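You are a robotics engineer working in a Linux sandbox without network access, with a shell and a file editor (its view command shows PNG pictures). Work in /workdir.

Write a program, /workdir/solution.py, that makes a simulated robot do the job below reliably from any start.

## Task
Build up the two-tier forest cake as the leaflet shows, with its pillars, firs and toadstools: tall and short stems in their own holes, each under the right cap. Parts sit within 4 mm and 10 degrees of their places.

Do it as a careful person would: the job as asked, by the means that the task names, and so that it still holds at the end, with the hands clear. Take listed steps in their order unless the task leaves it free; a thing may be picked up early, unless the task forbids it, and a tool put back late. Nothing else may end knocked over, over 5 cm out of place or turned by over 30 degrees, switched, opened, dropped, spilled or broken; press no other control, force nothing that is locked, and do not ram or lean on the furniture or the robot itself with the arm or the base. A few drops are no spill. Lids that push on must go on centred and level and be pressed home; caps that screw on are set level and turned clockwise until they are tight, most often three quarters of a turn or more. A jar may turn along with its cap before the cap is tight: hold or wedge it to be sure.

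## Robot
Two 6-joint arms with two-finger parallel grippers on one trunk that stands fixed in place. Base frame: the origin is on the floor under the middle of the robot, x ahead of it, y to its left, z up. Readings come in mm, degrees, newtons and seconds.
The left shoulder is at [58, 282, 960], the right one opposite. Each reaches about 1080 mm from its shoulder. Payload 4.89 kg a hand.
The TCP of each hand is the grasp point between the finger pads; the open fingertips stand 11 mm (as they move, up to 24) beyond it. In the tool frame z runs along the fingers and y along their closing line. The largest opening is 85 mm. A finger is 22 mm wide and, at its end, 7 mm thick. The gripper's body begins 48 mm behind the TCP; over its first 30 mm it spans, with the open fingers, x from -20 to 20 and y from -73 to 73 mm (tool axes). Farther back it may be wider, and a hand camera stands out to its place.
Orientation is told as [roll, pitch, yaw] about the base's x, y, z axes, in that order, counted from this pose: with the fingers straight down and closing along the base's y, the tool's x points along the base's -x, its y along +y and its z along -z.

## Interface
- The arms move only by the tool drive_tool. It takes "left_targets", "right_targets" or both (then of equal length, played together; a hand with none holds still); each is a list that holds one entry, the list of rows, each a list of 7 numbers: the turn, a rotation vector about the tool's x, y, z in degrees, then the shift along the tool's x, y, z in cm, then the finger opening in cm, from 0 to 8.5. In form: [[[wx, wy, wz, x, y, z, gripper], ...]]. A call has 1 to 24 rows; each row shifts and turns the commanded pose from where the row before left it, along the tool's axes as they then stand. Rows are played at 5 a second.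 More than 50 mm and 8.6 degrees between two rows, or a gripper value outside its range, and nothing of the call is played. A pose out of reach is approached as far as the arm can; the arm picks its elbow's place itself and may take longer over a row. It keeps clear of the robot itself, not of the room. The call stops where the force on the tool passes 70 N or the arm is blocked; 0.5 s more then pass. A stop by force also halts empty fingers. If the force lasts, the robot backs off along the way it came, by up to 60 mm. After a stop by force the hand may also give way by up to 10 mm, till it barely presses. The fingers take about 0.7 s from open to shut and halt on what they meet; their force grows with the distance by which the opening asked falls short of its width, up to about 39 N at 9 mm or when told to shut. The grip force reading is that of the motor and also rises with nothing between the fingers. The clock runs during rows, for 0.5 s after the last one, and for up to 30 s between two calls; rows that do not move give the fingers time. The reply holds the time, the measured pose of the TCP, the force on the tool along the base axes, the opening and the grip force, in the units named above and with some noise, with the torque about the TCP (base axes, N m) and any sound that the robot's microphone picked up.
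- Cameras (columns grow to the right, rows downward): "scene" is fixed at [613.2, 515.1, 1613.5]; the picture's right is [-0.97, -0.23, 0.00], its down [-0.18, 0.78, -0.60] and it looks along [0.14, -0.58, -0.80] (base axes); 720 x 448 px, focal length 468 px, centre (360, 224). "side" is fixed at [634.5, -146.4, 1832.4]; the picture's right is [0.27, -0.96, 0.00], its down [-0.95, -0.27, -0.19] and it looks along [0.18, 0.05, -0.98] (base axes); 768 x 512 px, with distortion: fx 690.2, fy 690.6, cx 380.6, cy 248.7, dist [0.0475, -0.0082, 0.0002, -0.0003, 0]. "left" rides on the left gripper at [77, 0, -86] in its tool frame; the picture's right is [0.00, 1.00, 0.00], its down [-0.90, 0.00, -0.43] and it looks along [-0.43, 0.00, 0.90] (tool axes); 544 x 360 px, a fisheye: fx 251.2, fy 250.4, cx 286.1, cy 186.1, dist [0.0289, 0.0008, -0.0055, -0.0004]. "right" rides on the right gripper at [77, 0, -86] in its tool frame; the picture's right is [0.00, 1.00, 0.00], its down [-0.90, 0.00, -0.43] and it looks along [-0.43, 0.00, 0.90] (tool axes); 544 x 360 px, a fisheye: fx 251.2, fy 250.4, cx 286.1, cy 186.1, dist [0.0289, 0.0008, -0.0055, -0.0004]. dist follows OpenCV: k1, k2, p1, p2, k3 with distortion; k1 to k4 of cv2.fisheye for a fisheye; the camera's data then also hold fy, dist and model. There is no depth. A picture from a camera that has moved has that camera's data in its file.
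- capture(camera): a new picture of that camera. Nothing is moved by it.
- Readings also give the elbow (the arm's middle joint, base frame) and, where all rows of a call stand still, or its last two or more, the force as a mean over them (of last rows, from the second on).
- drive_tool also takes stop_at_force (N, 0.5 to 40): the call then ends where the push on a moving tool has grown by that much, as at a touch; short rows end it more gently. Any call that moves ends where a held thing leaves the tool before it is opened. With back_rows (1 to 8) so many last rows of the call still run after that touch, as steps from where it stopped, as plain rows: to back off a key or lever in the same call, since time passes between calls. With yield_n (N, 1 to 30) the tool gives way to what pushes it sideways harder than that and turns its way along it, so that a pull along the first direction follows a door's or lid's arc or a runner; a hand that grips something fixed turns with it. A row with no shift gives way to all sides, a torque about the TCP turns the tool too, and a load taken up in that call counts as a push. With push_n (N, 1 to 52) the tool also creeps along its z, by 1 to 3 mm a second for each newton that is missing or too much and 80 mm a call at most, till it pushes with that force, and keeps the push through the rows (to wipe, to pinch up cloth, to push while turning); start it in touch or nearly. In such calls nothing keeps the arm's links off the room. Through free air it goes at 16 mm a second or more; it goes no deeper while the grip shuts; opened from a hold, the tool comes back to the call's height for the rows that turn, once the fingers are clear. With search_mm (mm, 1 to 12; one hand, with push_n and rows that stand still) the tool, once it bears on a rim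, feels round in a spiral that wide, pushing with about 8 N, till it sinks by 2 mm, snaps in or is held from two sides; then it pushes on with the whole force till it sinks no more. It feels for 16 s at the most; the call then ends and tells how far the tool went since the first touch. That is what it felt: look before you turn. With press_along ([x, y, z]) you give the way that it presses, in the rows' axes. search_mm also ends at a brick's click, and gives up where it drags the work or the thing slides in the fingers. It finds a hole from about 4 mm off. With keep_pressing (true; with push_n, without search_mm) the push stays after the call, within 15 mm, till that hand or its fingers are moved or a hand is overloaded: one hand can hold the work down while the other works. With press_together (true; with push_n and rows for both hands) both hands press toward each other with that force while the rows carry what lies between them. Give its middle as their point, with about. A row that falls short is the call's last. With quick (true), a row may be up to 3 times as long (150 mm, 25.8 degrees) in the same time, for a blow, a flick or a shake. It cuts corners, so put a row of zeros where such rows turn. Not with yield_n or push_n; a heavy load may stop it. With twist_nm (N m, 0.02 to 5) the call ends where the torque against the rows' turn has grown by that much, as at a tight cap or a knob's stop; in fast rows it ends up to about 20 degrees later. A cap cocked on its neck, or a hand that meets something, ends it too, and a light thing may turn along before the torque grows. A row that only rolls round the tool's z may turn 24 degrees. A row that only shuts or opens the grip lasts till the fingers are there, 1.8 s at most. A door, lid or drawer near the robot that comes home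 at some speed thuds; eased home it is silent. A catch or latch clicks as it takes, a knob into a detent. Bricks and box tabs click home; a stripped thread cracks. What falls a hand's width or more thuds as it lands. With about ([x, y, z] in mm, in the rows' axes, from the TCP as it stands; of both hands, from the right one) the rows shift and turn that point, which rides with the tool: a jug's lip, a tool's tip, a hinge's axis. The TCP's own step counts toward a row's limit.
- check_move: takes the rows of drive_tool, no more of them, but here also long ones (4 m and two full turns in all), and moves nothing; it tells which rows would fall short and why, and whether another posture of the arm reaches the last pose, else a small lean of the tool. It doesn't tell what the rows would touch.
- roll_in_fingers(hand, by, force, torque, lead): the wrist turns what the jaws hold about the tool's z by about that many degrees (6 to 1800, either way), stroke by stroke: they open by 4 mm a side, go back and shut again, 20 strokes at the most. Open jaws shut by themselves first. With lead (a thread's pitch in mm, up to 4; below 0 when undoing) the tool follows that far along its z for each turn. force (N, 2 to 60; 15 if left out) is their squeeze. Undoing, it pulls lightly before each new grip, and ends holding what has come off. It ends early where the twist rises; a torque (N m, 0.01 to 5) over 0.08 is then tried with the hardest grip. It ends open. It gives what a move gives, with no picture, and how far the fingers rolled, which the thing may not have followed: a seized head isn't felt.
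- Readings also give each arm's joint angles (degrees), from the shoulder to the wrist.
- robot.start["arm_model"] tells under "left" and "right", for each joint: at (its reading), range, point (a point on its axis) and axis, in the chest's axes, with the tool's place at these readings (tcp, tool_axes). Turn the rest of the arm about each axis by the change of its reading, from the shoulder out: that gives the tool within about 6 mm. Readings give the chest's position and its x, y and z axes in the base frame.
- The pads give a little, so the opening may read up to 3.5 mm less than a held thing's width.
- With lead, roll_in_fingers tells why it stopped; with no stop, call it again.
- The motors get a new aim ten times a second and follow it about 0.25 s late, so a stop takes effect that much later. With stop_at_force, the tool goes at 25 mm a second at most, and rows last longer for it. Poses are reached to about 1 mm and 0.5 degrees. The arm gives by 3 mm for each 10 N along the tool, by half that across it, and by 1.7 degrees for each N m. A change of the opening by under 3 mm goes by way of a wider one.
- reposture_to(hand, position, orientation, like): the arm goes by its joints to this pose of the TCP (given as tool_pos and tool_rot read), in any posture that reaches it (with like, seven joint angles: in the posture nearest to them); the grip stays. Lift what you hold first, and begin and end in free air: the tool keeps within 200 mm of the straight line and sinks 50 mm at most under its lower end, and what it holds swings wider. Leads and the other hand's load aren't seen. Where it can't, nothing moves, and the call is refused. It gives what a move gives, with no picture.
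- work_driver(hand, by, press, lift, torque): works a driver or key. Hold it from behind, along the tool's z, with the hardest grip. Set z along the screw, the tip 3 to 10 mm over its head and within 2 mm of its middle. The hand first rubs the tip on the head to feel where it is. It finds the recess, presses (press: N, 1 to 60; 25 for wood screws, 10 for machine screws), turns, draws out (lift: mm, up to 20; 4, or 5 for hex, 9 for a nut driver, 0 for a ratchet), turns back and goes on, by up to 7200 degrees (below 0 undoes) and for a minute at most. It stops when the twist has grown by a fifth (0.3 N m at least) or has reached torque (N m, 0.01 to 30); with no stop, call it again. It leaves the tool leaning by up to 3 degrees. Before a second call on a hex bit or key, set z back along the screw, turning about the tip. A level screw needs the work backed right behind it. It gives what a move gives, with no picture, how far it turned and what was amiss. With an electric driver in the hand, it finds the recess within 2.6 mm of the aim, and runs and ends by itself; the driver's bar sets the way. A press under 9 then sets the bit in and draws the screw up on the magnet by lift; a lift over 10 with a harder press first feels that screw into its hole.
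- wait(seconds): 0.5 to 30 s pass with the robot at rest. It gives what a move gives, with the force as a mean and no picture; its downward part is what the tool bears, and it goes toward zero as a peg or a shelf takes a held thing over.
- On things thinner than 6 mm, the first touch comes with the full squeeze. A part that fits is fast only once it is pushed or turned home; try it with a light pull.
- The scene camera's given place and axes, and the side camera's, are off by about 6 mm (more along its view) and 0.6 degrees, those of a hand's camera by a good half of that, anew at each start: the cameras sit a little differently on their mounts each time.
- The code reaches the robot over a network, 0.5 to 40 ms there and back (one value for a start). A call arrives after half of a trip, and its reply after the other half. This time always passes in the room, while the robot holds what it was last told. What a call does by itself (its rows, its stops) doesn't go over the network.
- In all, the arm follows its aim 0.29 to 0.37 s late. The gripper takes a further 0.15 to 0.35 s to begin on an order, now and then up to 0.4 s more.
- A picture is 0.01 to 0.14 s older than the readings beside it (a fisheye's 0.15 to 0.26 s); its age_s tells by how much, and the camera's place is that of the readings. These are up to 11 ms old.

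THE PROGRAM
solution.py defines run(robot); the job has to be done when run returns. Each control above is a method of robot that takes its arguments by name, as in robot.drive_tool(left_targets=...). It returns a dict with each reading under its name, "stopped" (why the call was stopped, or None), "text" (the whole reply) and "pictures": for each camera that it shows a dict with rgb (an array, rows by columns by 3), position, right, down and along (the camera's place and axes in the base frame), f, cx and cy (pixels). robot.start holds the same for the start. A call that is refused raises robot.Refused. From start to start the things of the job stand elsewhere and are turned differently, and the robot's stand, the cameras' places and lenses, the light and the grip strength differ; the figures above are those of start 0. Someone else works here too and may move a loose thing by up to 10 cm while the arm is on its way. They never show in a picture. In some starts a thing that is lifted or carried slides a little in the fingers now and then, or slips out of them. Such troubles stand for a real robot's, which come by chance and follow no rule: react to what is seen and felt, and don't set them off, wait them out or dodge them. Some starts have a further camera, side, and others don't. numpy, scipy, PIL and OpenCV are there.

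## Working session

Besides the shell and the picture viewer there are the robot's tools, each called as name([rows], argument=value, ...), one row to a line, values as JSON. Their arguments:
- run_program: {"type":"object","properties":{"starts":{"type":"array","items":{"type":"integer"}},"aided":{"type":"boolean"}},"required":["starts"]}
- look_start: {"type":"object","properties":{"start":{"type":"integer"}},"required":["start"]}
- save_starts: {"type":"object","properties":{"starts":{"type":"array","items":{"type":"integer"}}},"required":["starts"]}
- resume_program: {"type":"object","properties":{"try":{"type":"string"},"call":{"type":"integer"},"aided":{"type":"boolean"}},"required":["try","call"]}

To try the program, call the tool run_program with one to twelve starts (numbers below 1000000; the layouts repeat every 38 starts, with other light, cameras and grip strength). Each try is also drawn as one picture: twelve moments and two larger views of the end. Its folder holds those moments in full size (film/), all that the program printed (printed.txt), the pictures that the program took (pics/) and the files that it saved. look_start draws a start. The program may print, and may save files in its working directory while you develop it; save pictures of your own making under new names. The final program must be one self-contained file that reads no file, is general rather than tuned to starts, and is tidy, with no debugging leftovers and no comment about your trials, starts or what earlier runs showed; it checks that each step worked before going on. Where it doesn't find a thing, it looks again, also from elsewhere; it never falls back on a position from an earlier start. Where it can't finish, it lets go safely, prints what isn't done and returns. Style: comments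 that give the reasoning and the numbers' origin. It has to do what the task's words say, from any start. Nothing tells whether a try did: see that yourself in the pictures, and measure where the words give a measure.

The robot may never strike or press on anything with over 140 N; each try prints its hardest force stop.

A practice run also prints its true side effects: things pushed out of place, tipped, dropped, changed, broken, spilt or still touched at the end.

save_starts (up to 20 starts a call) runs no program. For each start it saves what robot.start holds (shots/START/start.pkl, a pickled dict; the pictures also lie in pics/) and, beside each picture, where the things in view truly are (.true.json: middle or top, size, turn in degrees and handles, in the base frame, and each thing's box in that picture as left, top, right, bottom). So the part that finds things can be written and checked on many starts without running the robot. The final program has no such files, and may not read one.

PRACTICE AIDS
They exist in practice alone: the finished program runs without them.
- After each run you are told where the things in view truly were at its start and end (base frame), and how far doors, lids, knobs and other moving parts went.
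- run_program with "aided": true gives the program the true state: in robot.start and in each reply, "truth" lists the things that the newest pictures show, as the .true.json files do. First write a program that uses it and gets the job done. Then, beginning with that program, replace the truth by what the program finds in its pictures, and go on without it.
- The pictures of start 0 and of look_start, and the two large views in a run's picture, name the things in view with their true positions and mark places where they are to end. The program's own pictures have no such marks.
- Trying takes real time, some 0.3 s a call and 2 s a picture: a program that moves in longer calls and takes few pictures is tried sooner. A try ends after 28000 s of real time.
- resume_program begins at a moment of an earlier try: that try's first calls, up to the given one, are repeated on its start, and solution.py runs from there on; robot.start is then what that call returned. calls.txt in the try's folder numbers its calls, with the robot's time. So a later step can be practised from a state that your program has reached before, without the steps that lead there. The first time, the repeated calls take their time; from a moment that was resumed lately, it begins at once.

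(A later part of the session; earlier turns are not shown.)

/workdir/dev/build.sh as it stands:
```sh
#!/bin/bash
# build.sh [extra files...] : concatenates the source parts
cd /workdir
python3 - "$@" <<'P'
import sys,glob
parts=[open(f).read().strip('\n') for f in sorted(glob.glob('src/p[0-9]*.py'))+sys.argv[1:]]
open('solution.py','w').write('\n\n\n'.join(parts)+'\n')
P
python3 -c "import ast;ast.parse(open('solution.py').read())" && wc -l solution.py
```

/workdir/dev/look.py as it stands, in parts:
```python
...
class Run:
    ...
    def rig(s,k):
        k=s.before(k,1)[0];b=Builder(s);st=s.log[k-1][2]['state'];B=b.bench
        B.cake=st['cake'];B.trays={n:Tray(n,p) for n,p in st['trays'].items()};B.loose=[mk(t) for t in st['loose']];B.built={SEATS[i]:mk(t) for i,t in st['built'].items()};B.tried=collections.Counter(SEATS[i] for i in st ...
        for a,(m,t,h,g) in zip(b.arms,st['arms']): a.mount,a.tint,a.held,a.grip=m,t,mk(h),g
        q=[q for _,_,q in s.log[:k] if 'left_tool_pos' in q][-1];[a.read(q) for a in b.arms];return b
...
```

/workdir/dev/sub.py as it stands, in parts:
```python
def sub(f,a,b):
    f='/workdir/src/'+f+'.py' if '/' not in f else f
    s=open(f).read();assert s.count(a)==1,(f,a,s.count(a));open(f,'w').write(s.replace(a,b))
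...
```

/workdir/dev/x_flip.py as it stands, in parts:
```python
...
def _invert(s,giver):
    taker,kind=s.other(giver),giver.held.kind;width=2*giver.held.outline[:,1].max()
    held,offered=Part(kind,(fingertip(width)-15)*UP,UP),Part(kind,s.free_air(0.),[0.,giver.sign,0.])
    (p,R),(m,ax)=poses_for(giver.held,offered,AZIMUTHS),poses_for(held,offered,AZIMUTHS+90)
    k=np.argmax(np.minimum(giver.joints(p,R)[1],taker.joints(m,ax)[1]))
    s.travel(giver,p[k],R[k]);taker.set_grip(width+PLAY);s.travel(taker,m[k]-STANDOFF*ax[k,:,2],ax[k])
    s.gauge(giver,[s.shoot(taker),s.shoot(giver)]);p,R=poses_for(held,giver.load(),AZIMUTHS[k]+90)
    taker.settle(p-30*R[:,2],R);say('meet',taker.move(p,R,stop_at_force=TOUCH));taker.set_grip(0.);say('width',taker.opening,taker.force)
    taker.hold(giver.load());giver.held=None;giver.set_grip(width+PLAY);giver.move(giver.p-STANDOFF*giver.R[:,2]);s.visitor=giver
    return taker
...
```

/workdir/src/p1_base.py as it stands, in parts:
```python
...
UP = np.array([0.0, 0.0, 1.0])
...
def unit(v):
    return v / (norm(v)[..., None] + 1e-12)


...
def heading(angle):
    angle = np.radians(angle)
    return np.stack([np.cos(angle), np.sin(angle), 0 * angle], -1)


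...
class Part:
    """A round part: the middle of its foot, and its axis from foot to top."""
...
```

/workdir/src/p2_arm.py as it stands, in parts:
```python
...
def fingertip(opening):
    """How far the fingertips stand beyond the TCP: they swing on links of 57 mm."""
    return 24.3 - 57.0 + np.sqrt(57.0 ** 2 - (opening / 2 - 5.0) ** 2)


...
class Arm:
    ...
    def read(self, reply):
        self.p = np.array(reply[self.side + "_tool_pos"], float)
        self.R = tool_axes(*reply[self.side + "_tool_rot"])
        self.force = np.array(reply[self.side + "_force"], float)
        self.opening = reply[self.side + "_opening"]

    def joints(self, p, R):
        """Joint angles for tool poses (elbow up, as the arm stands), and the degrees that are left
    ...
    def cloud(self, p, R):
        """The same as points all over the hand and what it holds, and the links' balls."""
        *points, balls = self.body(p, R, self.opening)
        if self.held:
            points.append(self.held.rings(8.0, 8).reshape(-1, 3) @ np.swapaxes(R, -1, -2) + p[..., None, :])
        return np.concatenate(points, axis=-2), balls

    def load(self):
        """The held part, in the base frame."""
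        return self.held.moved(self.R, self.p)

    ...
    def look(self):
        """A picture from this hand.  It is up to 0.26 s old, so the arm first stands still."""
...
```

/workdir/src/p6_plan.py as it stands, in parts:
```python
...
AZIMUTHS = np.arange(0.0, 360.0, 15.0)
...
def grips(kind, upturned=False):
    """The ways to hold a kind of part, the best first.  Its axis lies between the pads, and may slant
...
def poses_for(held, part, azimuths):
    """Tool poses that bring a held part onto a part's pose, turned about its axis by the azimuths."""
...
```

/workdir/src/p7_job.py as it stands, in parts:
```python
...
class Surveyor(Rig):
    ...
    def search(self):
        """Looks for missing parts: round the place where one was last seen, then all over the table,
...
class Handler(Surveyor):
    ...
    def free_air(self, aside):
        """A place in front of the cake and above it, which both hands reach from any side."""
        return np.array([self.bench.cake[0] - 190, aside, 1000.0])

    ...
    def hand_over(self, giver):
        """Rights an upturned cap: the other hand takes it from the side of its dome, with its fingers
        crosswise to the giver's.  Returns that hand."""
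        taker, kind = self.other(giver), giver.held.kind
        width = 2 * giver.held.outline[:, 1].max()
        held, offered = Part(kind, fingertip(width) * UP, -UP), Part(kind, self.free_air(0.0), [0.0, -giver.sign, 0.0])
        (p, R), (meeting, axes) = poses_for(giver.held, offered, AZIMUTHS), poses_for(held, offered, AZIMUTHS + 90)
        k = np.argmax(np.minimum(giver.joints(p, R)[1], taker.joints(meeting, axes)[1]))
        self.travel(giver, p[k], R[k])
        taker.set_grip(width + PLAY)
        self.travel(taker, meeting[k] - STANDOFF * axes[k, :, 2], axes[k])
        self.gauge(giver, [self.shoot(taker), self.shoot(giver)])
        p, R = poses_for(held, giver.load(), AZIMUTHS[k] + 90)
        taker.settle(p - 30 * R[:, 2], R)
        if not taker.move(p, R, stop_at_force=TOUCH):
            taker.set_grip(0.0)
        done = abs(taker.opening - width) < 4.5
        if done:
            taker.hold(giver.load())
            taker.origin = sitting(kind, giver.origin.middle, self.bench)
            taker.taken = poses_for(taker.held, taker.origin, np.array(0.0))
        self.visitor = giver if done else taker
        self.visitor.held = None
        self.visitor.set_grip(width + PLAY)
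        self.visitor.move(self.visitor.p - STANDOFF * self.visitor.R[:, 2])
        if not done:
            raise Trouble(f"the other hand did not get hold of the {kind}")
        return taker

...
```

```bash
cd /workdir && cat src/p2_arm.py
```

```text
# ---------------------------------------------------------------------------------------------
# The arms
# ---------------------------------------------------------------------------------------------
FULL_OPENING = 85.0
PAD_HALF = 11.0
CAMERA = np.array([77.0, 0.0, -86.0])   # in the tool frame
CAMERA_AXES = turn([0.0, -25.6, 0.0]) @ turn([0.0, 0.0, 90.0])     # its right, down and along
LINK_RADIUS = 50.0
HOUSING = 200.0     # how far the elbow's housing stands out toward the robot's middle


def fingertip(opening):
    """How far the fingertips stand beyond the TCP: they swing on links of 57 mm."""
    return 24.3 - 57.0 + np.sqrt(57.0 ** 2 - (opening / 2 - 5.0) ** 2)


def hand_boxes(opening):
    """The hand as boxes (x0, x1, y0, y1, z0, z1) in the tool frame, from its outline as the other
    hand's camera sees it.  The first four are the fingers."""
    tip, inner = fingertip(opening), opening / 2
    finger = [(11, inner, inner + 7, tip - 9, tip), (11, inner, inner + 14, tip - 42, tip - 9),
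              (14, inner, inner + 32, tip - 56, tip - 42), (19, inner - 4, min(inner + 44, 76), tip - 75, tip - 56)]
    boxes = [(-x, x, *sorted((side * y0, side * y1)), z0, z1) for x, y0, y1, z0, z1 in finger for side in (1, -1)]
    return np.array(boxes + [(-20, 20, -74, 74, -100, min(tip - 75, -50)),   # palm and knuckles
                             (-38, 38, -38, 38, -200, -100),                 # body
                             (38, 101, -17, 17, -125, -84),                  # camera and its bracket
                             (-55, -33, -18, 18, -130, -84)], float)         # box on the body's back


IN_SIGHT = 9        # so many of those boxes lie ahead of the hand's own camera


def box_points(box, spacing):
    """Points on a box's faces."""
    ranges = [np.linspace(low, high, int(np.ceil((high - low) / spacing)) + 1) for low, high in box.reshape(3, 2)]
    points = np.stack(combinations(*ranges), -1)
    return points[np.any((points == box[::2]) | (points == box[1::2]), axis=1)]


@functools.lru_cache(maxsize=None)
def hand_points(opening):
    """Points on the fingers (which may come close to a surface below them), and on the rest."""
    boxes = hand_boxes(opening)
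    return (np.vstack([box_points(box, 7.5) for box in boxes[:4]]),
            np.vstack([box_points(box, 20.0 if k == 9 else 13.0) for k, box in enumerate(boxes[4:], 4)]))


class Arm:
    """One arm: its kinematics, its newest readings and its plain moves."""

    def __init__(self, robot, side, both):
        self.robot, self.side, self.both = robot, side, both
        self.sign = 1.0 if side == "left" else -1.0
        model = robot.start["arm_model"][side]
        point, axis = np.array(model["point"]), np.array(model["axis"])
        self.base = point[0] + robot.start["chest position"]
        self.limits = np.delete(np.array(model["range"]), 2, axis=0)    # the third entry is no joint

        def in_plane(a, b):
            return norm(np.cross(a - b, axis[1]))

        self.upper, self.fore = in_plane(point[3], point[1]), in_plane(point[4], point[3])
        self.offset = abs(dot(point[5] - point[0], axis[1]))
        self.wrist = abs(dot(point[6] - point[5], axis[5]))
        self.hand = abs(dot(model["tcp"] - point[5], axis[6]))
        self.mount = np.zeros(6)    # the camera's shift and turn from its given place, in its own axes
        self.tint = None            # the table's colour as the camera shows it
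        self.setbacks = collections.Counter()   # how often each style of grip has come to nothing
        self.held = None            # the part in the fingers, in the tool frame
        self.origin = None          # where that was taken from
        self.taken = None           # and in which tool pose
        self.read(robot.start)
        self.grip = min(self.opening, FULL_OPENING)

    def read(self, reply):
        self.p = np.array(reply[self.side + "_tool_pos"], float)
        self.R = tool_axes(*reply[self.side + "_tool_rot"])
        self.force = np.array(reply[self.side + "_force"], float)
        self.opening = reply[self.side + "_opening"]

    def joints(self, p, R):
        """Joint angles for tool poses (elbow up, as the arm stands), and the degrees that are left
        to the nearest joint's end; these are negative for a pose out of reach."""
        z = R[..., 2]
        wrist = p - self.hand * z - self.base
        swivel = bearing(wrist) + self.sign * np.degrees(np.arcsin(np.minimum(self.offset / norm(wrist[..., :2]), 1)))
        ahead, sideways = heading(swivel), heading(swivel + 90)
        link = unit(np.cross(z, sideways))
        end = wrist - self.wrist * link
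        out, height = dot(end, ahead), end[..., 2]
        cosine = (out ** 2 + height ** 2 - self.upper ** 2 - self.fore ** 2) / (2 * self.upper * self.fore)
        bend = np.arccos(np.clip(cosine, -1, 1))
        lift = np.arctan2(out, height) - np.arctan2(self.fore * np.sin(bend), self.upper + self.fore * np.cos(bend))
        pitch = lift + bend + np.pi / 2 - np.arctan2(dot(link, ahead), link[..., 2])
        lean = np.pi / 2 + self.sign * np.arcsin(np.clip(dot(z, sideways), -1, 1))
        roll = -self.sign * np.arctan2(dot(np.cross(-link, R[..., 0]), z), dot(-link, R[..., 0]))
        q = np.stack([-self.sign * swivel, *np.degrees([lift, bend, pitch, lean, roll])], -1)
        q = self.limits.mean(axis=1) + wrap(q - self.limits.mean(axis=1))
        slack = np.minimum(q - self.limits[:, 0], self.limits[:, 1] - q)
        # A nearly straight elbow gains hardly any reach, so its last degrees count for little.
        slack[..., 2] -= 10.0
        # The elbow's housing meets the robot's mast 128 mm from its middle, and comes about 3.5 mm
        # nearer for each degree.
        housing = self.base + self.upper * np.sin(lift)[..., None] * ahead - self.sign * HOUSING * sideways
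        return q, np.minimum(slack.min(axis=-1), (norm(housing[..., :2]) - 140.0) / 3.5)

    def chain(self, q):
        """For joint angles: the TCP, the tool's axes, and the middles of a row of balls that covers the
        arm's links.  Each link's housing begins a little before its corner."""
        swivel = -self.sign * q[..., 0]
        ahead, sideways = heading(swivel), heading(swivel + 90)

        def direction(angle):
            angle = np.radians(angle)[..., None]
            return np.sin(angle) * ahead + np.cos(angle) * UP

        elbow = self.base + self.upper * direction(q[..., 1])
        end = elbow + self.fore * direction(q[..., 1] + q[..., 2])
        slant = q[..., 1] + q[..., 2] - q[..., 3] + 90
        link = direction(slant)
        inner = end - self.sign * self.offset * sideways
        wrist = inner + self.wrist * link
        lean, roll = np.radians(q[..., 4:5] - 90), -self.sign * np.radians(q[..., 5:6])
        z = np.cos(lean) * direction(slant + 90) + self.sign * np.sin(lean) * sideways
        x = -np.cos(roll) * link - np.sin(roll) * np.cross(z, link)
        p = wrist + self.hand * z
        corners = [elbow - self.sign * (HOUSING - 70) * sideways, elbow, end, inner, wrist, p - 200 * z]
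        links = [np.linspace(a - 25 * unit(b - a), b, count) for a, b, count in zip(corners, corners[1:], (4, 15, 5, 4, 4))]
        return p, np.stack([x, np.cross(z, x), z], -1), np.moveaxis(np.concatenate(links), 0, -2)

    def body(self, p, R, opening):
        """For tool poses: points on the fingers, points on the rest of the hand, and the links' balls."""
        fingers, rest = (points @ np.swapaxes(R, -1, -2) + p[..., None, :] for points in hand_points(round(opening)))
        return fingers, rest, self.chain(self.joints(p, R)[0])[2]

    def cloud(self, p, R):
        """The same as points all over the hand and what it holds, and the links' balls."""
        *points, balls = self.body(p, R, self.opening)
        if self.held:
            points.append(self.held.rings(8.0, 8).reshape(-1, 3) @ np.swapaxes(R, -1, -2) + p[..., None, :])
        return np.concatenate(points, axis=-2), balls

    def load(self):
        """The held part, in the base frame."""
        return self.held.moved(self.R, self.p)

    def hold(self, part):
        self.held = part.moved(self.R.T, -self.R.T @ self.p)

    def follow(self, poses, rest=0, **options):
        """Plays tool poses, one row each, then rows that stand still.  Rows are steps, and they are
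        counted from the measured pose, so that no error adds up.  Returns why it stopped, or None."""
        rows, p, R = [], self.p, self.R
        for goal, axes in poses:
            rows.append([*turn_vector(R.T @ axes), *(R.T @ (goal - p) / 10), self.grip / 10])
            p, R = goal, axes
        rows = np.array(rows + [[0, 0, 0, 0, 0, 0, self.grip / 10]] * rest).tolist()
        for first in range(0, len(rows), 24):
            try:
                reply = self.robot.drive_tool(**{self.side + "_targets": [rows[first:first + 24]]}, **options)
            except self.robot.Refused as refusal:
                raise Trouble(f"a move was refused: {refusal}") from refusal
            for arm in self.both:
                arm.read(reply)
            if reply["stopped"]:
                return reply["stopped"]
        return None

    def move(self, p, R=None, step=40.0, rest=0, **options):
        """Moves in a straight line."""
        R = self.R if R is None else R
        spin = turn_vector(R @ self.R.T)
        count = int(max(norm(p - self.p) / step, norm(spin) / 7.5)) + 1
        return self.follow([(self.p + (p - self.p) * t, turn(spin * t) @ self.R)
                            for t in np.arange(1, count + 1) / count], rest, **options)

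    def settle(self, p, R, within=0.45, tries=4):
        """The joints stick by about a millimetre: asks for the rest of the way till the pose is met."""
        for _ in range(tries):
            if norm(p - self.p) < within and norm(turn_vector(R @ self.R.T)) < 0.3:
                break
            self.move(p, R)

        """Opens or shuts; the fingers begin up to 0.75 s late and need up to 0.7 s."""
        self.grip = float(np.clip(opening, 0.0, FULL_OPENING))
        self.follow([], rest=4)

    def look(self):
        """A picture from this hand.  It is up to 0.26 s old, so the arm first stands still."""
        self.follow([], rest=1)
        view = View(self.robot.capture(camera=self.side)["pictures"][self.side], self.mount, self.tint)
        view.hide_hand(self)
        return view
```

```bash
cd /workdir && cat > dev/t4.py <<'E'
exec(open('/workdir/dev/look.py').read())
np.set_printoptions(precision=0,suppress=True,linewidth=200)
for d,a in (('022_start217',80),('022_start162',77),('022_start205',75)):
    r=Run(d);b=r.rig(len(r.log));print(d,b.arms[0].limits.ravel())
    for k in range(a,len(r.log)+1):
        n,kw,q=r.log[k-1]
        if n=='capture': continue
        s='left' if 'left_targets' in kw else 'right';arm=b.arms[s=='right'];arm.read(q)
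        m,sl=arm.joints(arm.p,arm.R)
        print(k,s[0],len(kw[s+'_targets'][0]),arm.p,np.delete(q[s+'_joint angles'],2),m,round(float(sl)))
E
python3 dev/t4.py; python3 - <<'E'
import pickle,glob,collections,re
c=collections.Counter()
for f in sorted(glob.glob('/workdir/runs/0[12][089]_start*/log.pk')):
    if not re.search('/0(18|19|20)_',f): continue
    log=pickle.load(open(f,'rb'));mn=[]
    for i,(n,kw,q) in enumerate(log):
        for l in q['text'].split('\n'):
            if 'out of reach' in l: print(f.split('/')[3],i+1,l[:230])
        for s in ('left','right'):
            if s+'_joint angles' in q: mn.append(q[s+'_joint angles'][5])
    print(f.split('/')[3],min(mn),max(mn))
E
```

```text
022_start217 [-170.  170.  -95.  112.    2.  164.  -66.  273. -170.  170. -175.  175.]
80 r 1 [ 753. -358.  780.] [ -6.  42.  88. 130.  90.   9.] [ -6.  42.  88. 130.  90.   9.] 66
81 r 1 [ 754. -359.  805.] [ -6.  40.  87. 127.  90.   9.] [ -6.  40.  87. 127.  90.   9.] 67
82 r 18 [ 662.  -24. 1001.] [  2.  56.  83. 230.   2.   1.] [  2.  56.  83. 230.   2.   1.] 43
83 l 4 [ 481.  519. 1049.] [-31. -10. 112. 103.  90. -31.] [-31. -10. 113. 103.  90. -31.] 27
84 l 15 [ 662.   76. 1003.] [ -3.  37.  83.  31.   3. -90.] [ -3.  37.  83.  30.   3. -90.] 71
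85 l 1 [ 662.   77. 1003.] [ -3.  37.  83.  30.   3. -90.] [ -3.  37.  83.  30.   3. -90.] 71
87 r 1 [ 662.  -24. 1001.] [  2.  56.  83. 231.   2.   2.] [  2.  56.  83. 231.   2.   2.] 42
89 l 2 [ 662.   74. 1003.] [ -3.  35.  86.  40.   3. -82.] [ -3.  35.  86.  40.   3. -81.] 68
90 l 2 [ 663.   73. 1004.] [ -3.  35.  86.  42.   3. -79.] [ -3.  35.  87.  43.   3. -78.] 67
91 l 2 [ 662.   71. 1004.] [ -3.  34.  88.  50.   3. -73.] [ -3.  34.  88.  50.   3. -73.] 66
92 l 2 [ 662.   69. 1004.] [ -2.  33.  91.  61.   3. -64.] [ -2.  33.  92.  61.   3. -63.] 62
93 l 2 [ 662.   66. 1004.] [ -2.  31.  95.  76.   3. -51.] [ -2.  31.  95.  76.   3. -50.] 59
94 l 4 [ 662.   66. 1004.] [ -2.  31.  96.  76.   3. -51.] [ -2.  31.  96.  77.   3. -50.] 58
95 r 4 [ 662.  -24. 1001.] [  2.  56.  83. 231.   2.   2.] [  2.  56.  83. 231.   2.   2.] 42
96 r 2 [ 663.  -93. 1001.] [ -5.  55.  87. 230.  -5.  -1.] [ -5.  37.  83.  29.   5. 179.] -4
97 r 24 [ 524. -314. 1032.] [ -21.   35.   81.  260.  -57. -129.] [-21.   8. 101.  73.  57.  51.] 51
98 r 13 [ 502. -426. 1043.] [ -27.   25.   81.  270.  -76. -175.] [-27.  -2. 106.  88.  75.   5.] 37
99 r 6 [ 502. -426. 1043.] [ -26.   25.   80.  270.  -76. -175.] [-26.  -3. 106.  88.  76.   5.] 36
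022_start162 [-170.  170.  -95.  112.    2.  164.  -66.  273. -170.  170. -175.  175.]
77 r 1 [ 836. -265.  781.] [  1.  53.  66. 118.  90. -44.] [  1.  53.  66. 119.  89. -44.] 54
78 r 1 [ 836. -264.  805.] [  2.  51.  65. 116.  90. -44.] [  1.  51.  65. 116.  90. -44.] 53
79 r 20 [625. -26. 999.] [  2.  53.  92. 232.   2. -77.] [  2.  52.  92. 231.   2. -78.] 42
80 l 4 [ 480.  522. 1051.] [-32. -10. 112. 103.  90. -32.] [-32. -10. 113. 103.  90. -31.] 27
81 l 19 [622.  74. 999.] [  -3.   33.   91.   34.    3. -165.] [  -3.   33.   91.   33.    3. -165.] 10
82 l 1 [622.  74. 999.] [  -3.   33.   91.   33.    3. -166.] [  -3.   33.   91.   33.    3. -166.] 9
84 r 1 [ 626.  -26. 1000.] [  2.  53.  91. 234.   2. -75.] [  2.  53.  91. 234.   2. -75.] 39
86 l 1 [ 621.   38. 1001.] [   1.   34.   89.   33.    0. -165.] [  1.  52.  92. 234.   0.  15.] 39
87 l 1 [ 621.   36. 1002.] [   1.   34.   89.   33.   -0. -164.] [  1.  52.  92. 234.   0.  15.] 39
88 l 1 [ 621.   36. 1001.] [   1.   34.   89.   34.   -0. -164.] [  1.  52.  92. 234.   0.  15.] 39
89 l 1 [ 621.   36. 1001.] [   1.   34.   89.   34.   -0. -164.] [  1.  52.  92. 234.   0.  15.] 39
90 l 1 [ 620.    6. 1002.] [   4.   33.   90.   42.   -3. -157.] [  4.  54.  88. 240.   3.  23.] 33
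91 l 4 [ 621.    6. 1001.] [   4.   33.   90.   42.   -3. -157.] [  4.  54.  88. 240.   3.  23.] 33
92 r 4 [ 624.  -26. 1000.] [  2.  53.  91. 234.   1. -75.] [  2.  53.  91. 234.   1. -75.] 39
93 r 2 [ 626.  -94. 1001.] [ -5.  52.  93. 235.  -6. -75.] [ -5.  33.  91.  33.   5. 105.] 63
94 r 24 [ 504. -376. 1037.] [ -24.   28.   82.  267.  -68. -176.] [-24.   0. 105.  82.  68.   4.] 40
95 r 4 [ 504. -377. 1036.] [ -24.   27.   82.  267.  -69. -175.] [-24.   0. 105.  83.  69.   5.] 40
96 r 7 [ 504. -379. 1037.] [ -24.   27.   82.  267.  -69. -175.] [-24.   0. 105.  83.  69.   5.] 39
022_start205 [-170.  170.  -95.  112.    2.  164.  -66.  273. -170.  170. -175.  175.]
75 r 1 [ 734. -320.  780.] [ -3.  40.  92. 133.  90.  57.] [ -3.  40.  92. 133.  90.  57.] 62
76 r 1 [ 734. -320.  802.] [ -3.  38.  91. 130.  90.  57.] [ -3.  38.  91. 130.  90.  57.] 63
77 r 22 [ 624.  -23. 1002.] [  2.  52.  92. 231.   2.  -4.] [  2.  52.  93. 230.   2.  -4.] 43
78 l 4 [ 481.  519. 1052.] [-31. -10. 112. 103.  90. -31.] [-31. -10. 112. 103.  90. -31.] 27
79 l 15 [ 623.   77. 1000.] [ -3.  32.  92.  37.   4. -86.] [ -3.  32.  92.  37.   4. -87.] 62
80 l 1 [ 623.   77. 1000.] [ -3.  32.  92.  37.   4. -86.] [ -3.  32.  92.  37.   4. -87.] 62
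82 r 1 [ 624.  -23. 1002.] [  2.  52.  92. 231.   2.  -4.] [  2.  52.  92. 231.   2.  -3.] 42
84 l 2 [624.  36. 999.] [  1.  33.  91.  37.  -1. -87.] [  1.  53.  91. 238.   1.  94.] 35
85 l 1 [624.  36. 999.] [  1.  33.  91.  37.  -1. -87.] [  1.  53.  91. 238.   1.  94.] 35
86 l 1 [624.  36. 999.] [  1.  33.  91.  37.  -1. -87.] [  1.  53.  91. 238.   1.  94.] 35
87 l 1 [624.  36. 999.] [  1.  33.  91.  37.  -1. -87.] [  1.  53.  91. 238.   1.  94.] 35
88 l 1 [ 624.    6. 1000.] [  4.  34.  88.  34.  -4. -89.] [  4.  53.  90. 235.   4.  91.] 38
89 l 4 [624.   6. 999.] [  4.  34.  88.  33.  -4. -90.] [  4.  53.  91. 234.   4.  90.] 39
90 r 4 [ 624.  -24. 1002.] [  2.  52.  92. 231.   2.  -3.] [  2.  52.  92. 231.   2.  -4.] 42
91 r 2 [ 624.  -93. 1002.] [ -5.  51.  94. 236.  -5.   1.] [  -5.   32.   92.   35.    5. -179.] -4
92 r 20 [ 494. -461. 1050.] [-28.  22.  81. 273. -81. 133.] [-29.  -5. 107.  92.  81. -47.] 33
93 r 3 [ 494. -466. 1051.] [-29.  22.  80. 273. -82. 134.] [-29.  -5. 107.  92.  82. -46.] 33
018_start156 17.4 151.9
018_start160 15.6 154.5
018_start163 14.6 152.6
018_start164 15.2 150.4
018_start165 17.7 148.1
018_start168 16.2 148.1
018_start169 14.8 149.9
018_start183 14.8 139.8
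019_start195 15.4 146.7
019_start197 16.7 142.7
019_start199 16.8 134.9
019_start204 15.2 148.9
019_start208 15.1 142.2
019_start210 18.7 146.6
019_start211 13.7 140.1
019_start213 1067 left hand out of reach, approached as far as the arm can: row 7 (row 7: the arm would meet the other arm; short by 28.0 mm and 5.0 degrees)
019_start213 11.8 159.9
019_start214 15.1 158.5
019_start238 20.4 156.2
020_start193 18.0 147.0
020_start205 8.3 152.5
020_start209 25.2 160.5
020_start216 16.7 155.9
020_start217 22.7 142.8
020_start220 32.4 146.2
020_start224 17.9 146.6
020_start225 13.8 139.4
020_start226 16.8 141.8
020_start227 21.5 148.9
```

```bash
cd /workdir && cat dev/sub.py dev/data.py | head -40; cat > dev/e.py <<'E'
exec(open('/workdir/dev/sub.py').read())
sub('p2_arm',"""axis=0)    # the third entry is no joint
""","""axis=0)    # the third entry is no joint
        self.limits[4, 0] = 8.0     # at 0 the wrist's first and last axes line up, and it may flip over
""")
sub('p2_arm','np.delete(np.array(model["range"]), 2, axis=0)','np.delete(np.array(model["range"], float), 2, axis=0)')
E
python3 dev/e.py; cat > dev/t4.py <<'E'
exec(open('/workdir/dev/look.py').read())
np.set_printoptions(precision=0,suppress=True,linewidth=200)
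r=Run('022_start217');b=r.rig(70);giver,taker=b.arms[1],b.arms[0]
kind='red';width=42.
g=grips('red',True)[0].held;held=Part(kind,fingertip(width)*UP,-UP)
for z in (1000,1100):
  for x in (620,670):
    print('x',x,'z',z)
    for el in (-50,-35,-20,0,20,35,50):
        row=[]
        for az in (-50,-35,-20,0,20,35,50):
            ax=heading(90+az)*np.cos(np.radians(el))+UP*np.sin(np.radians(el))
            off=Part(kind,[x,0,z],ax)
            (p,R),(m,A)=poses_for(g,off,AZIMUTHS),poses_for(held,off,AZIMUTHS+90)
            s=np.min([giver.joints(p,R)[1],giver.joints(p-70*R[...,2],R)[1],taker.joints(m,A)[1],taker.joints(m-70*A[...,2],A)[1]],axis=0)
            k=s.argmax()
            low=min(giver.cloud(p[k],R[k])[1][:,2].min(),taker.cloud(m[k]-70*A[k,:,2],A[k])[1][:,2].min())-50
            row.append(f'{s[k]:4.0f}/{low:4.0f}')
        print(el,*row)
E
dev/build.sh dev/rec.py dev/x_flip.py; python3 dev/t4.py
```

```text
def sub(f,a,b):
    f='/workdir/src/'+f+'.py' if '/' not in f else f
    s=open(f).read();assert s.count(a)==1,(f,a,s.count(a));open(f,'w').write(s.replace(a,b))
def between(f,a,b,new):
    f='/workdir/src/'+f+'.py' if '/' not in f else f
    s=open(f).read();assert s.count(a)==1,(f,a,s.count(a));i=s.index(a);j=s.index(b,i) if b else len(s);open(f,'w').write(s[:i]+new+s[j:])
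exec(open('/workdir/dev/env.py').read())
NAMES={'cake pillar':'pillar','small cake tier':'tier','tall toadstool stem':'tall','short toadstool stem':'short','red toadstool cap':'red','yellow toadstool cap':'yellow','brown toadstool cap':'brown'}
RUNS=sorted(os.path.basename(d) for d in glob.glob('/workdir/runs/00[89]_*'))
def dataset(d):
    r,rig,vs=all_views(d);s=int(d.split('start')[1]);T=truth(s)
    c=[t for t in T if t['name']=='forest cake'][0]
    shots=[(a,v) for a,v,_ in vs]
    rig.bench.cake,_=calibrate(np.array([*c['centre'][:2],c['yaw']]),shots[2:6]+shots[11:15])
    for a,v in shots: v.remount(a.mount)
    return rig,shots,[t for t in T if t['name'] in NAMES]
def crop(v,P,half=45,scale=3,draw=()):
    c=v.project(P);M=np.array([[scale,0,(half-c[0])*scale],[0,scale,(half-c[1])*scale]])
    im=cv2.warpAffine(v.picture['rgb'],M,(2*half*scale,)*2,flags=cv2.INTER_CUBIC)
    for px,col in draw:
        for u in px: 
            u=(M@[*u,1]).round().astype(int)
            if 0<=u[0]<len(im) and 0<=u[1]<len(im): cv2.circle(im,tuple(map(int,u)),0 if scale<4 else 1,col,-1)
    return im
def board_tint(views,B):
    L=[]
    for v in views:
        pts=np.array([*B.cake[:2],BOARD_TOP])+heading(np.arange(0,360,3))*140;px=v.project(pts);L+=list(v.sample(v.log,px)[v.shows(px)&~B.hidden(v.eye,pts)])
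    return np.median(L,axis=0)-[-.3,-.05,-.37]
def full(d):
    rig,shots,T=dataset(d)
    for a in rig.arms:
        vs=[v for b,v in shots if b is a];t=board_tint(vs,rig.bench)
        for v in vs: v.tint=t
    return rig,[v for _,v in shots],T
def nearest(P,T):
    c=[(norm(P.middle-t['centre']),k) for k,t in enumerate(T) if NAMES[t['name']]==P.kind]
    return T[min(c)[1]] if c else None
def overlay(P,v,B,half=32,scale=4,others=()):
    dr=[]
2224 solution.py
x 620 z 1000
-50  -12/ 685  -12/ 677   15/ 675   10/ 675    5/ 646    2/ 627   -1/ 617
-35  -12/ 749  -12/ 744   23/ 744   11/ 744   -1/ 697   -5/ 671   -8/ 659
-20  -12/ 826   10/ 827   17/ 827    8/ 827   -7/ 753   -6/ 727   -8/ 720
0  -12/ 825   19/ 825    9/ 825   -6/ 825    7/ 825   17/ 825  -12/ 825
20  -10/ 749   -9/ 754   -4/ 767    3/ 834   16/ 857   14/ 857  -12/ 857
35  -10/ 708   -8/ 717   -4/ 735    8/ 783   21/ 794   -1/ 794  -12/ 795
50   -3/ 683   -1/ 692    3/ 707    8/ 739   13/ 742  -12/ 742  -12/ 744
x 670 z 1000
-50  -12/ 693  -12/ 687  -12/ 677    2/ 675   -2/ 647   -4/ 628   -7/ 617
-35  -12/ 753  -12/ 749    4/ 744    3/ 744   -7/ 697  -10/ 671  -12/ 660
-20  -12/ 826  -12/ 827   17/ 827    1/ 827   -6/ 752   -9/ 728  -12/ 720
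0  -12/ 825   -6/ 825    9/ 825   -6/ 825    8/ 825    4/ 825  -12/ 825
20  -12/ 749   -6/ 754  -10/ 768   -3/ 836   16/ 857  -12/ 857  -12/ 854
35  -12/ 709   -7/ 717  -10/ 736    0/ 785    5/ 794  -12/ 796  -12/ 797
50   -9/ 684   -7/ 693   -4/ 709   -0/ 740  -12/ 742  -12/ 747  -12/ 750
x 620 z 1100
-50  -12/ 778    2/ 775   10/ 775    5/ 775   -0/ 746   -4/ 727   -6/ 717
-35  -12/ 843    0/ 844   16/ 844    4/ 844   -8/ 797   -9/ 771   -6/ 759
-20  -12/ 920    4/ 927   17/ 927   -1/ 927   -9/ 853   -5/ 827  -12/ 820
0  -12/ 925   17/ 925    9/ 925   -6/ 925    7/ 925   20/ 925  -12/ 925
20  -12/ 849   -2/ 854   -9/ 867   -5/ 934   16/ 957    8/ 957  -12/ 954
35  -12/ 808   -6/ 817  -10/ 835    1/ 883   14/ 894    4/ 894  -12/ 893
50   -9/ 783   -6/ 792   -3/ 807    3/ 839    8/ 842    6/ 842  -12/ 842
x 670 z 1100
-50  -12/ 782  -12/ 779   -2/ 775   -2/ 775   -7/ 747   -9/ 728  -12/ 717
-35  -12/ 842  -12/ 844    5/ 844   -3/ 844   -8/ 797   -6/ 771  -12/ 760
-20  -12/ 914  -12/ 922   15/ 927   -7/ 927   -7/ 852   -0/ 828  -12/ 820
0  -12/ 925  -12/ 925    9/ 925   -6/ 925    8/ 925  -12/ 925  -12/ 925
20  -12/ 849   -1/ 854   -3/ 868  -10/ 936   14/ 957  -12/ 954  -12/ 946
35  -12/ 809   -9/ 817   -5/ 836   -6/ 885    3/ 894  -12/ 893  -12/ 889
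50  -12/ 784   -9/ 793   -9/ 809   -4/ 840   -4/ 842  -12/ 843  -12/ 842
```

```bash
cd /workdir && cat > dev/e.py <<'E'
exec(open('/workdir/dev/sub.py').read())
sub('p7_job',"""        held, offered = Part(kind, fingertip(width) * UP, -UP), Part(kind, self.free_air(0.0), [0.0, -giver.sign, 0.0])
""","""        # The hands face each other on a slant of 20 degrees each way; square on, both wrists would flip over.
        offered = Part(kind, self.free_air(0.0) + 60 * UP, unit(heading(-110 * giver.sign) + 0.36 * UP))
        held = Part(kind, fingertip(width) * UP, -UP)
""")
sub('/workdir/dev/x_flip.py',"Part(kind,s.free_air(0.),[0.,giver.sign,0.])","Part(kind,s.free_air(0.)+60*UP,-unit(heading(-110*giver.sign)+.36*UP))")
E
python3 dev/e.py; dev/build.sh dev/rec.py dev/x_flip.py; cat src/p5_find.py | sed -n 95,260p
```

```text
2226 solution.py
def facing(views, point, count):
    """The nearest views that have a point in their picture."""
    views = [view for view in views if view.shows(view.project(point))]
    return sorted(views, key=lambda view: norm(view.eye - point))[:count]


def colour_map(views, name, points):
    """How well points have a colour in all views; near views count for more."""
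    total = weights = 1e-3
    for view in views:
        pixels = view.project(points)
        weight = view.shows(pixels) / (1 + (norm(points - view.eye) / 300) ** 4)
        total, weights = total + weight * view.likeness(name, pixels), weights + weight
    return (total / (weights + 0.15)).astype(np.float32)


def level_grid(middle, half, size, z):
    x, y = [middle[k] + np.arange(-half[k], half[k] + 1e-6, size) for k in (0, 1)]
    return np.stack(np.broadcast_arrays(x[:, None], y, z), -1)


def best_match(image, template):
    match = cv2.filter2D(image, -1, template.astype(np.float32), borderType=cv2.BORDER_CONSTANT)
    return match.max(), np.unravel_index(match.argmax(), match.shape)


def table_tint(view):
    """The table's colour in a picture, roughly: most of what the hands see at first is table."""
    image, seen = view.flat(view.log, np.array([850.0, 0.0, TABLE]), (200, 500), 5.0)
    return np.median(image[seen], axis=0)


def board_tint(views, bench):
    """The same from the cake's board, which is the same green on any table."""
    points, colours = on_table(bench.cake, polar(140.0, 0, BOARD_TOP) @ turn(np.outer(np.arange(0, 360, 3), UP))), []
    for view in views:
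        pixels = view.project(points)
        colours += list(view.sample(view.log, pixels)[view.shows(pixels) & ~bench.hidden(view.eye, points)])
    return np.median(colours, axis=0) - [-0.3, -0.05, -0.37]


def relocate(pose, holes, views, bench):
    """The pose of the cake or the rack by those of its holes that the views show, and how many they are."""
    sightings = []
    for view in views:
        rims = [on_table(pose, mouth + radius * heading(np.arange(0, 360, 90)) + UP) for mouth, radius in holes]
        clear = [hole for hole, rim in zip(holes, rims) if norm(rim[0] - view.eye) < 330
                 and not np.any(view.behind_hands(rim) | bench.hidden(view.eye, rim))]
        sightings.append((view, *sight_holes(view, pose, clear, 5.0)))

    def misfit(x):
        """In pixels, of which a hole is off by half a one; the old pose is good to 1.5 mm and 0.7 degrees."""
        errors = [(view.project(on_table(x, mouths)) - view.project(seen)).ravel() for view, mouths, seen in sightings]
        return np.concatenate(errors + [0.5 * (x - pose) / [1.5, 1.5, 0.7]])

    return least_squares(misfit, pose, loss="soft_l1", f_scale=0.5).x, sum(len(seen) for _, _, seen in sightings)


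def find_cake(views):
    """The middle of the cake, roughly, by its green board; or None."""
    grid = level_grid((850, 0), (400, 700), 4.0, BOARD_TOP)
    ring = disc(BOARD_RADIUS, 4.0, 172) - disc(CAKE_RADIUS + 4, 4.0, 172)
    score, at = best_match(colour_map(views, "board", grid), (2 * ring - disc(170, 4.0, 172)) / ring.sum())
    return grid[at][:2] if score > 0.15 else None


def find_tray(kind, views, bench):
    """The rack or the slate, by its colour and then by its rim; or None."""
    half, top = TRAYS[kind]
    grid, patch = level_grid(bench.cake, (320, 640), 4.0, top), level_grid((0, 0), (168, 168), 4.0, 0.0)
    image, found = colour_map(views, kind, grid), []
    for yaw in range(0, 180, 6):
        outside = np.max(abs(patch @ turn(UP * yaw))[..., :2] - half, axis=-1)
        score, at = best_match(image, (2.0 * (outside < 0) - (outside < 18)) / np.sum(outside < 0))
        found.append((score, *grid[at][:2], yaw))
    score, *pose = max(found)
    tray = Tray(kind, pose)
    tray = fit(tray, facing(views, tray.middle, 6), bench, leeway(5, 0, 0, 3))
    return tray if score > 0.15 and tray.score > 0.25 else None


def find_table(views, bench):
    """Where the table ends, if it does within 160 mm of the things on it.  The robot faces it squarely,
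    and its edge is a line at table height across which the colour steps (by 0.3 or more) in all views."""
    taken = GRID[bench.floor(GRID) > TABLE]
    box, table = np.array([taken.min(axis=0), taken.max(axis=0)]), np.outer([-1, 1], [np.inf, np.inf])
    for end, k in np.ndindex(2, 2):
        lines = box[end, k] + (2 * end - 1) * np.arange(-12.0, 160, 3)
        points = np.full((len(lines), 120, 3), TABLE)
        points[..., k], points[..., 1 - k] = lines[:, None], np.linspace(*box[:, 1 - k], 120)
        pixels = [view.project(points) for view in views]
        colours, seen = (np.concatenate([look(view, at) for view, at in zip(views, pixels)], axis=1)
                         for look in (lambda view, at: view.sample(view.log, at), View.shows))
        steps = [norm(np.median((after - before)[both], axis=0)) if both.any() else 0.0
                 for before, after, both in zip(colours, colours[2:], seen[:-2] & seen[2:])]
        if max(steps) > 0.15:
            table[end, k] = lines[np.argmax(steps) + 1]
    return table


def usual_leeway(part):
    """How far off a part that rests somewhere may be from a first guess."""
    if part.kind in CAPS:
        return leeway(4, 2, 8)
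    if part.lean < 20:
        return leeway(3, 0.4, 1.5)
    level, down = across(part.axis)
    return freedoms([3 * level, part.length / 8 * part.axis, 1.5 * down], [(4 if part.lean > 65 else 10) * level, 10 * UP])


def colour_fit(part, views, bench):
    """How well the part has its colour where the views show it, 0 to 1."""
    name = part.kind if part.kind in COLOURS else "cream" if part.lean < 45 else "white"
    heights = np.linspace(0.7, 0.85, 5) if part.kind == "tier" else np.linspace(0.35, 0.75, 5)
    found = [0.0]
    for view in views:
        points = part.at(heights * part.length)
        points = points + unit(view.eye - points) * part.radius(heights * part.length)[:, None]
        pixels = view.project(points)
        seen = view.shows(pixels) & ~view.behind_hands(points) & ~bench.hidden(view.eye, points, [part])
        found += list(view.likeness(name, pixels)[seen])
    return np.mean(found)


def peaks(image, shapes, count):
    """The cells at which an image best shows one of the shapes on an empty ground, and which shape."""
    matches = []
    for shape in shapes:
        ground = cv2.dilate(shape, disc(3, 1, 3).round().astype(np.uint8)) - shape
        matches.append(cv2.filter2D(image, -1, shape / shape.sum() - 0.8 * ground / ground.sum()))
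    match = np.max(matches, axis=0)
    found = np.argwhere((match == cv2.dilate(match, np.ones((9, 9), np.uint8))) & (match > 0.06))
    found = sorted(map(tuple, found), key=lambda at: -match[at])[:count]
    return [(at, int(np.argmax([match[at] for match in matches]))) for at in found]


def lying(kind, place, way, bench):
    """The pose in which a part lies with its middle over a place, pointing one way: its weight is as
    low as it can get."""
    shape = Part(kind, np.zeros(3))
    along = np.linspace(-0.5, 0.5, 81) * shape.length
    radii = shape.radius(along + shape.length / 2)
    pitch = np.radians(np.arange(-40.0, 41.0))[:, None]
    floor = bench.floor(place + (along * np.cos(pitch))[..., None] * way)
    z = np.max(floor + radii * np.cos(pitch) - along * np.sin(pitch), axis=1)
    k = np.argmin(z + np.average(along, weights=radii ** 2) * np.sin(pitch[:, 0]))
    axis = np.cos(pitch[k]) * way + np.sin(pitch[k]) * UP
    return Part(kind, [*place[:2], z[k]] - shape.length / 2 * axis, axis)


def sitting(kind, place, bench):
    """The same for a cap that sits on its underside, which may be across an edge."""
    radius, height = OUTLINE[kind][0, 1], OUTLINE[kind][-1, 0]
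    way, slant = combinations(np.arange(0, 360, 15), np.arange(0, 37, 3))
    rotations = turn(heading(way) * slant[:, None])
    spoke, share = combinations(np.arange(0, 360, 15), (0.2, 0.4, 0.6, 0.8, 0.97))
    points = (heading(spoke) * radius * share[:, None] - 0.4 * height * UP) @ np.swapaxes(rotations, 1, 2)     # from its weight
    z = np.max(bench.floor(points + place) - points[..., 2], axis=1)
    axis = rotations[z.argmin()] @ UP
    return Part(kind, [*place[:2], z.min()] - 0.4 * height * axis, axis)


def distinct(poses):
    return [pose for n, pose in enumerate(poses) if all(angle_between(pose.axis, other.axis) > 5 for other in poses[:n])]
```

run_program(starts=[162,217], aided=true)

```text
start 162: the program ran to its end; ended at 217 s after 125 calls; force stops 0; side effects: none; picture: runs/023_start162/film.png
truly, at the start (base frame, mm): forest cake middle [813.0, 15.0, 780.0], turned -90.0 degrees; cake pillar middle [898.0, 380.0, 801.0], turned -90.0 degrees; cake pillar middle [898.0, 330.0, 801.0], turned -90.0 degrees; cake pillar middle [898.0, 280.0, 801.0], turned -90.0 degrees; cake pillar middle [898.0, 230.0, 801.0], turned -90.0 degrees; small cake tier middle [974.0, -254.0, 791.0], turned 76.0 degrees; tall toadstool stem middle [798.0, 330.0, 788.0], turned -90.0 degrees; red toadstool cap middle [839.0, -261.0, 758.0], turned -90.0 degrees; short toadstool stem middle [695.0, 377.0, 747.0], turned 105.0 degrees; yellow toadstool cap middle [771.0, -326.0, 759.0], turned -90.0 degrees; short toadstool stem middle [729.0, 190.0, 761.0], turned -94.0 degrees; brown toadstool cap middle [839.0, -389.0, 758.0], turned -90.0 degrees; tall toadstool stem middle [798.0, 230.0, 788.0], turned -90.0 degrees; yellow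 toadstool cap middle [665.0, -272.0, 751.0], turned -68.0 degrees; short toadstool stem middle [693.0, 280.0, 747.0], turned -94.0 degrees; brown toadstool cap middle [746.0, -270.0, 758.0], turned 48.0 degrees
truly, at the end (base frame, mm): forest cake middle [813.0, 15.0, 780.0], turned -90.0 degrees; cake pillar middle [898.0, 380.0, 801.0], turned -90.0 degrees; cake pillar middle [898.0, 330.0, 801.0], turned -90.0 degrees; cake pillar middle [898.0, 280.0, 801.0], turned -90.0 degrees; cake pillar middle [898.0, 230.0, 801.0], turned -90.0 degrees; small cake tier middle [974.0, -254.0, 791.0], turned 76.0 degrees; tall toadstool stem middle [798.0, 330.0, 788.0], turned -90.0 degrees; red toadstool cap middle [684.0, -175.0, 750.0], turned -8.0 degrees; short toadstool stem middle [695.0, 377.0, 747.0], turned 105.0 degrees; yellow toadstool cap middle [771.0, -326.0, 759.0], turned -90.0 degrees; short toadstool stem middle [729.0, 190.0, 761.0], turned -94.0 degrees; brown toadstool cap middle [839.0, -389.0, 758.0], turned -90.0 degrees; tall toadstool stem middle [798.0, 230.0, 788.0], turned -90.0 degrees; yellow toadstool cap middle [665.0, -272.0, 751.0], turned -68.0 degrees; short toadstool stem middle [693.0, 280.0, 747.0], turned -94.0 degrees; brown toadstool cap middle [746.0, -270.0, 758.0], turned 48.0 degrees

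start 217: the program ran to its end; ended at 209 s after 121 calls; force stops 0; side effects: none; picture: runs/023_start217/film.png
truly, at the start (base frame, mm): forest cake middle [854.0, -38.0, 780.0], turned -92.0 degrees; cake pillar middle [844.0, 309.0, 801.0], turned -101.0 degrees; cake pillar middle [835.0, 259.0, 801.0], turned -101.0 degrees; cake pillar middle [826.0, 210.0, 801.0], turned -101.0 degrees; cake pillar middle [816.0, 161.0, 801.0], turned -101.0 degrees; small cake tier middle [930.0, -294.0, 791.0], turned -70.0 degrees; tall toadstool stem middle [737.0, 278.0, 788.0], turned -101.0 degrees; red toadstool cap middle [737.0, -295.0, 758.0], turned -74.0 degrees; short toadstool stem middle [739.0, 422.0, 761.0], turned 39.0 degrees; yellow toadstool cap middle [688.0, -375.0, 759.0], turned -74.0 degrees; short toadstool stem middle [669.0, 189.0, 777.0], turned -101.0 degrees; brown toadstool cap middle [771.0, -418.0, 758.0], turned -74.0 degrees; tall toadstool stem middle [718.0, 180.0, 788.0], turned -101.0 degrees; yellow toadstool cap middle [706.0, -437.0, 759.0], turned -74.0 degrees; short toadstool stem middle [678.0, 238.0, 777.0], turned -101.0 degrees; brown toadstool cap middle [671.0, -314.0, 758.0], turned -74.0 degrees
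truly, at the end (base frame, mm): forest cake middle [854.0, -38.0, 780.0], turned -92.0 degrees; cake pillar middle [844.0, 309.0, 801.0], turned -101.0 degrees; cake pillar middle [835.0, 259.0, 801.0], turned -101.0 degrees; cake pillar middle [826.0, 210.0, 801.0], turned -101.0 degrees; cake pillar middle [816.0, 161.0, 801.0], turned -101.0 degrees; small cake tier middle [930.0, -294.0, 791.0], turned -70.0 degrees; tall toadstool stem middle [737.0, 278.0, 788.0], turned -101.0 degrees; red toadstool cap middle [737.0, -295.0, 758.0], turned -74.0 degrees; short toadstool stem middle [739.0, 422.0, 761.0], turned 39.0 degrees; yellow toadstool cap middle [688.0, -375.0, 759.0], turned -74.0 degrees; short toadstool stem middle [669.0, 189.0, 777.0], turned -101.0 degrees; brown toadstool cap middle [771.0, -418.0, 758.0], turned -74.0 degrees; tall toadstool stem middle [718.0, 180.0, 788.0], turned -101.0 degrees; yellow toadstool cap middle [706.0, -437.0, 759.0], turned -74.0 degrees; short toadstool stem middle [678.0, 238.0, 777.0], turned -101.0 degrees; brown toadstool cap middle [671.0, -314.0, 758.0], turned -74.0 degrees
```

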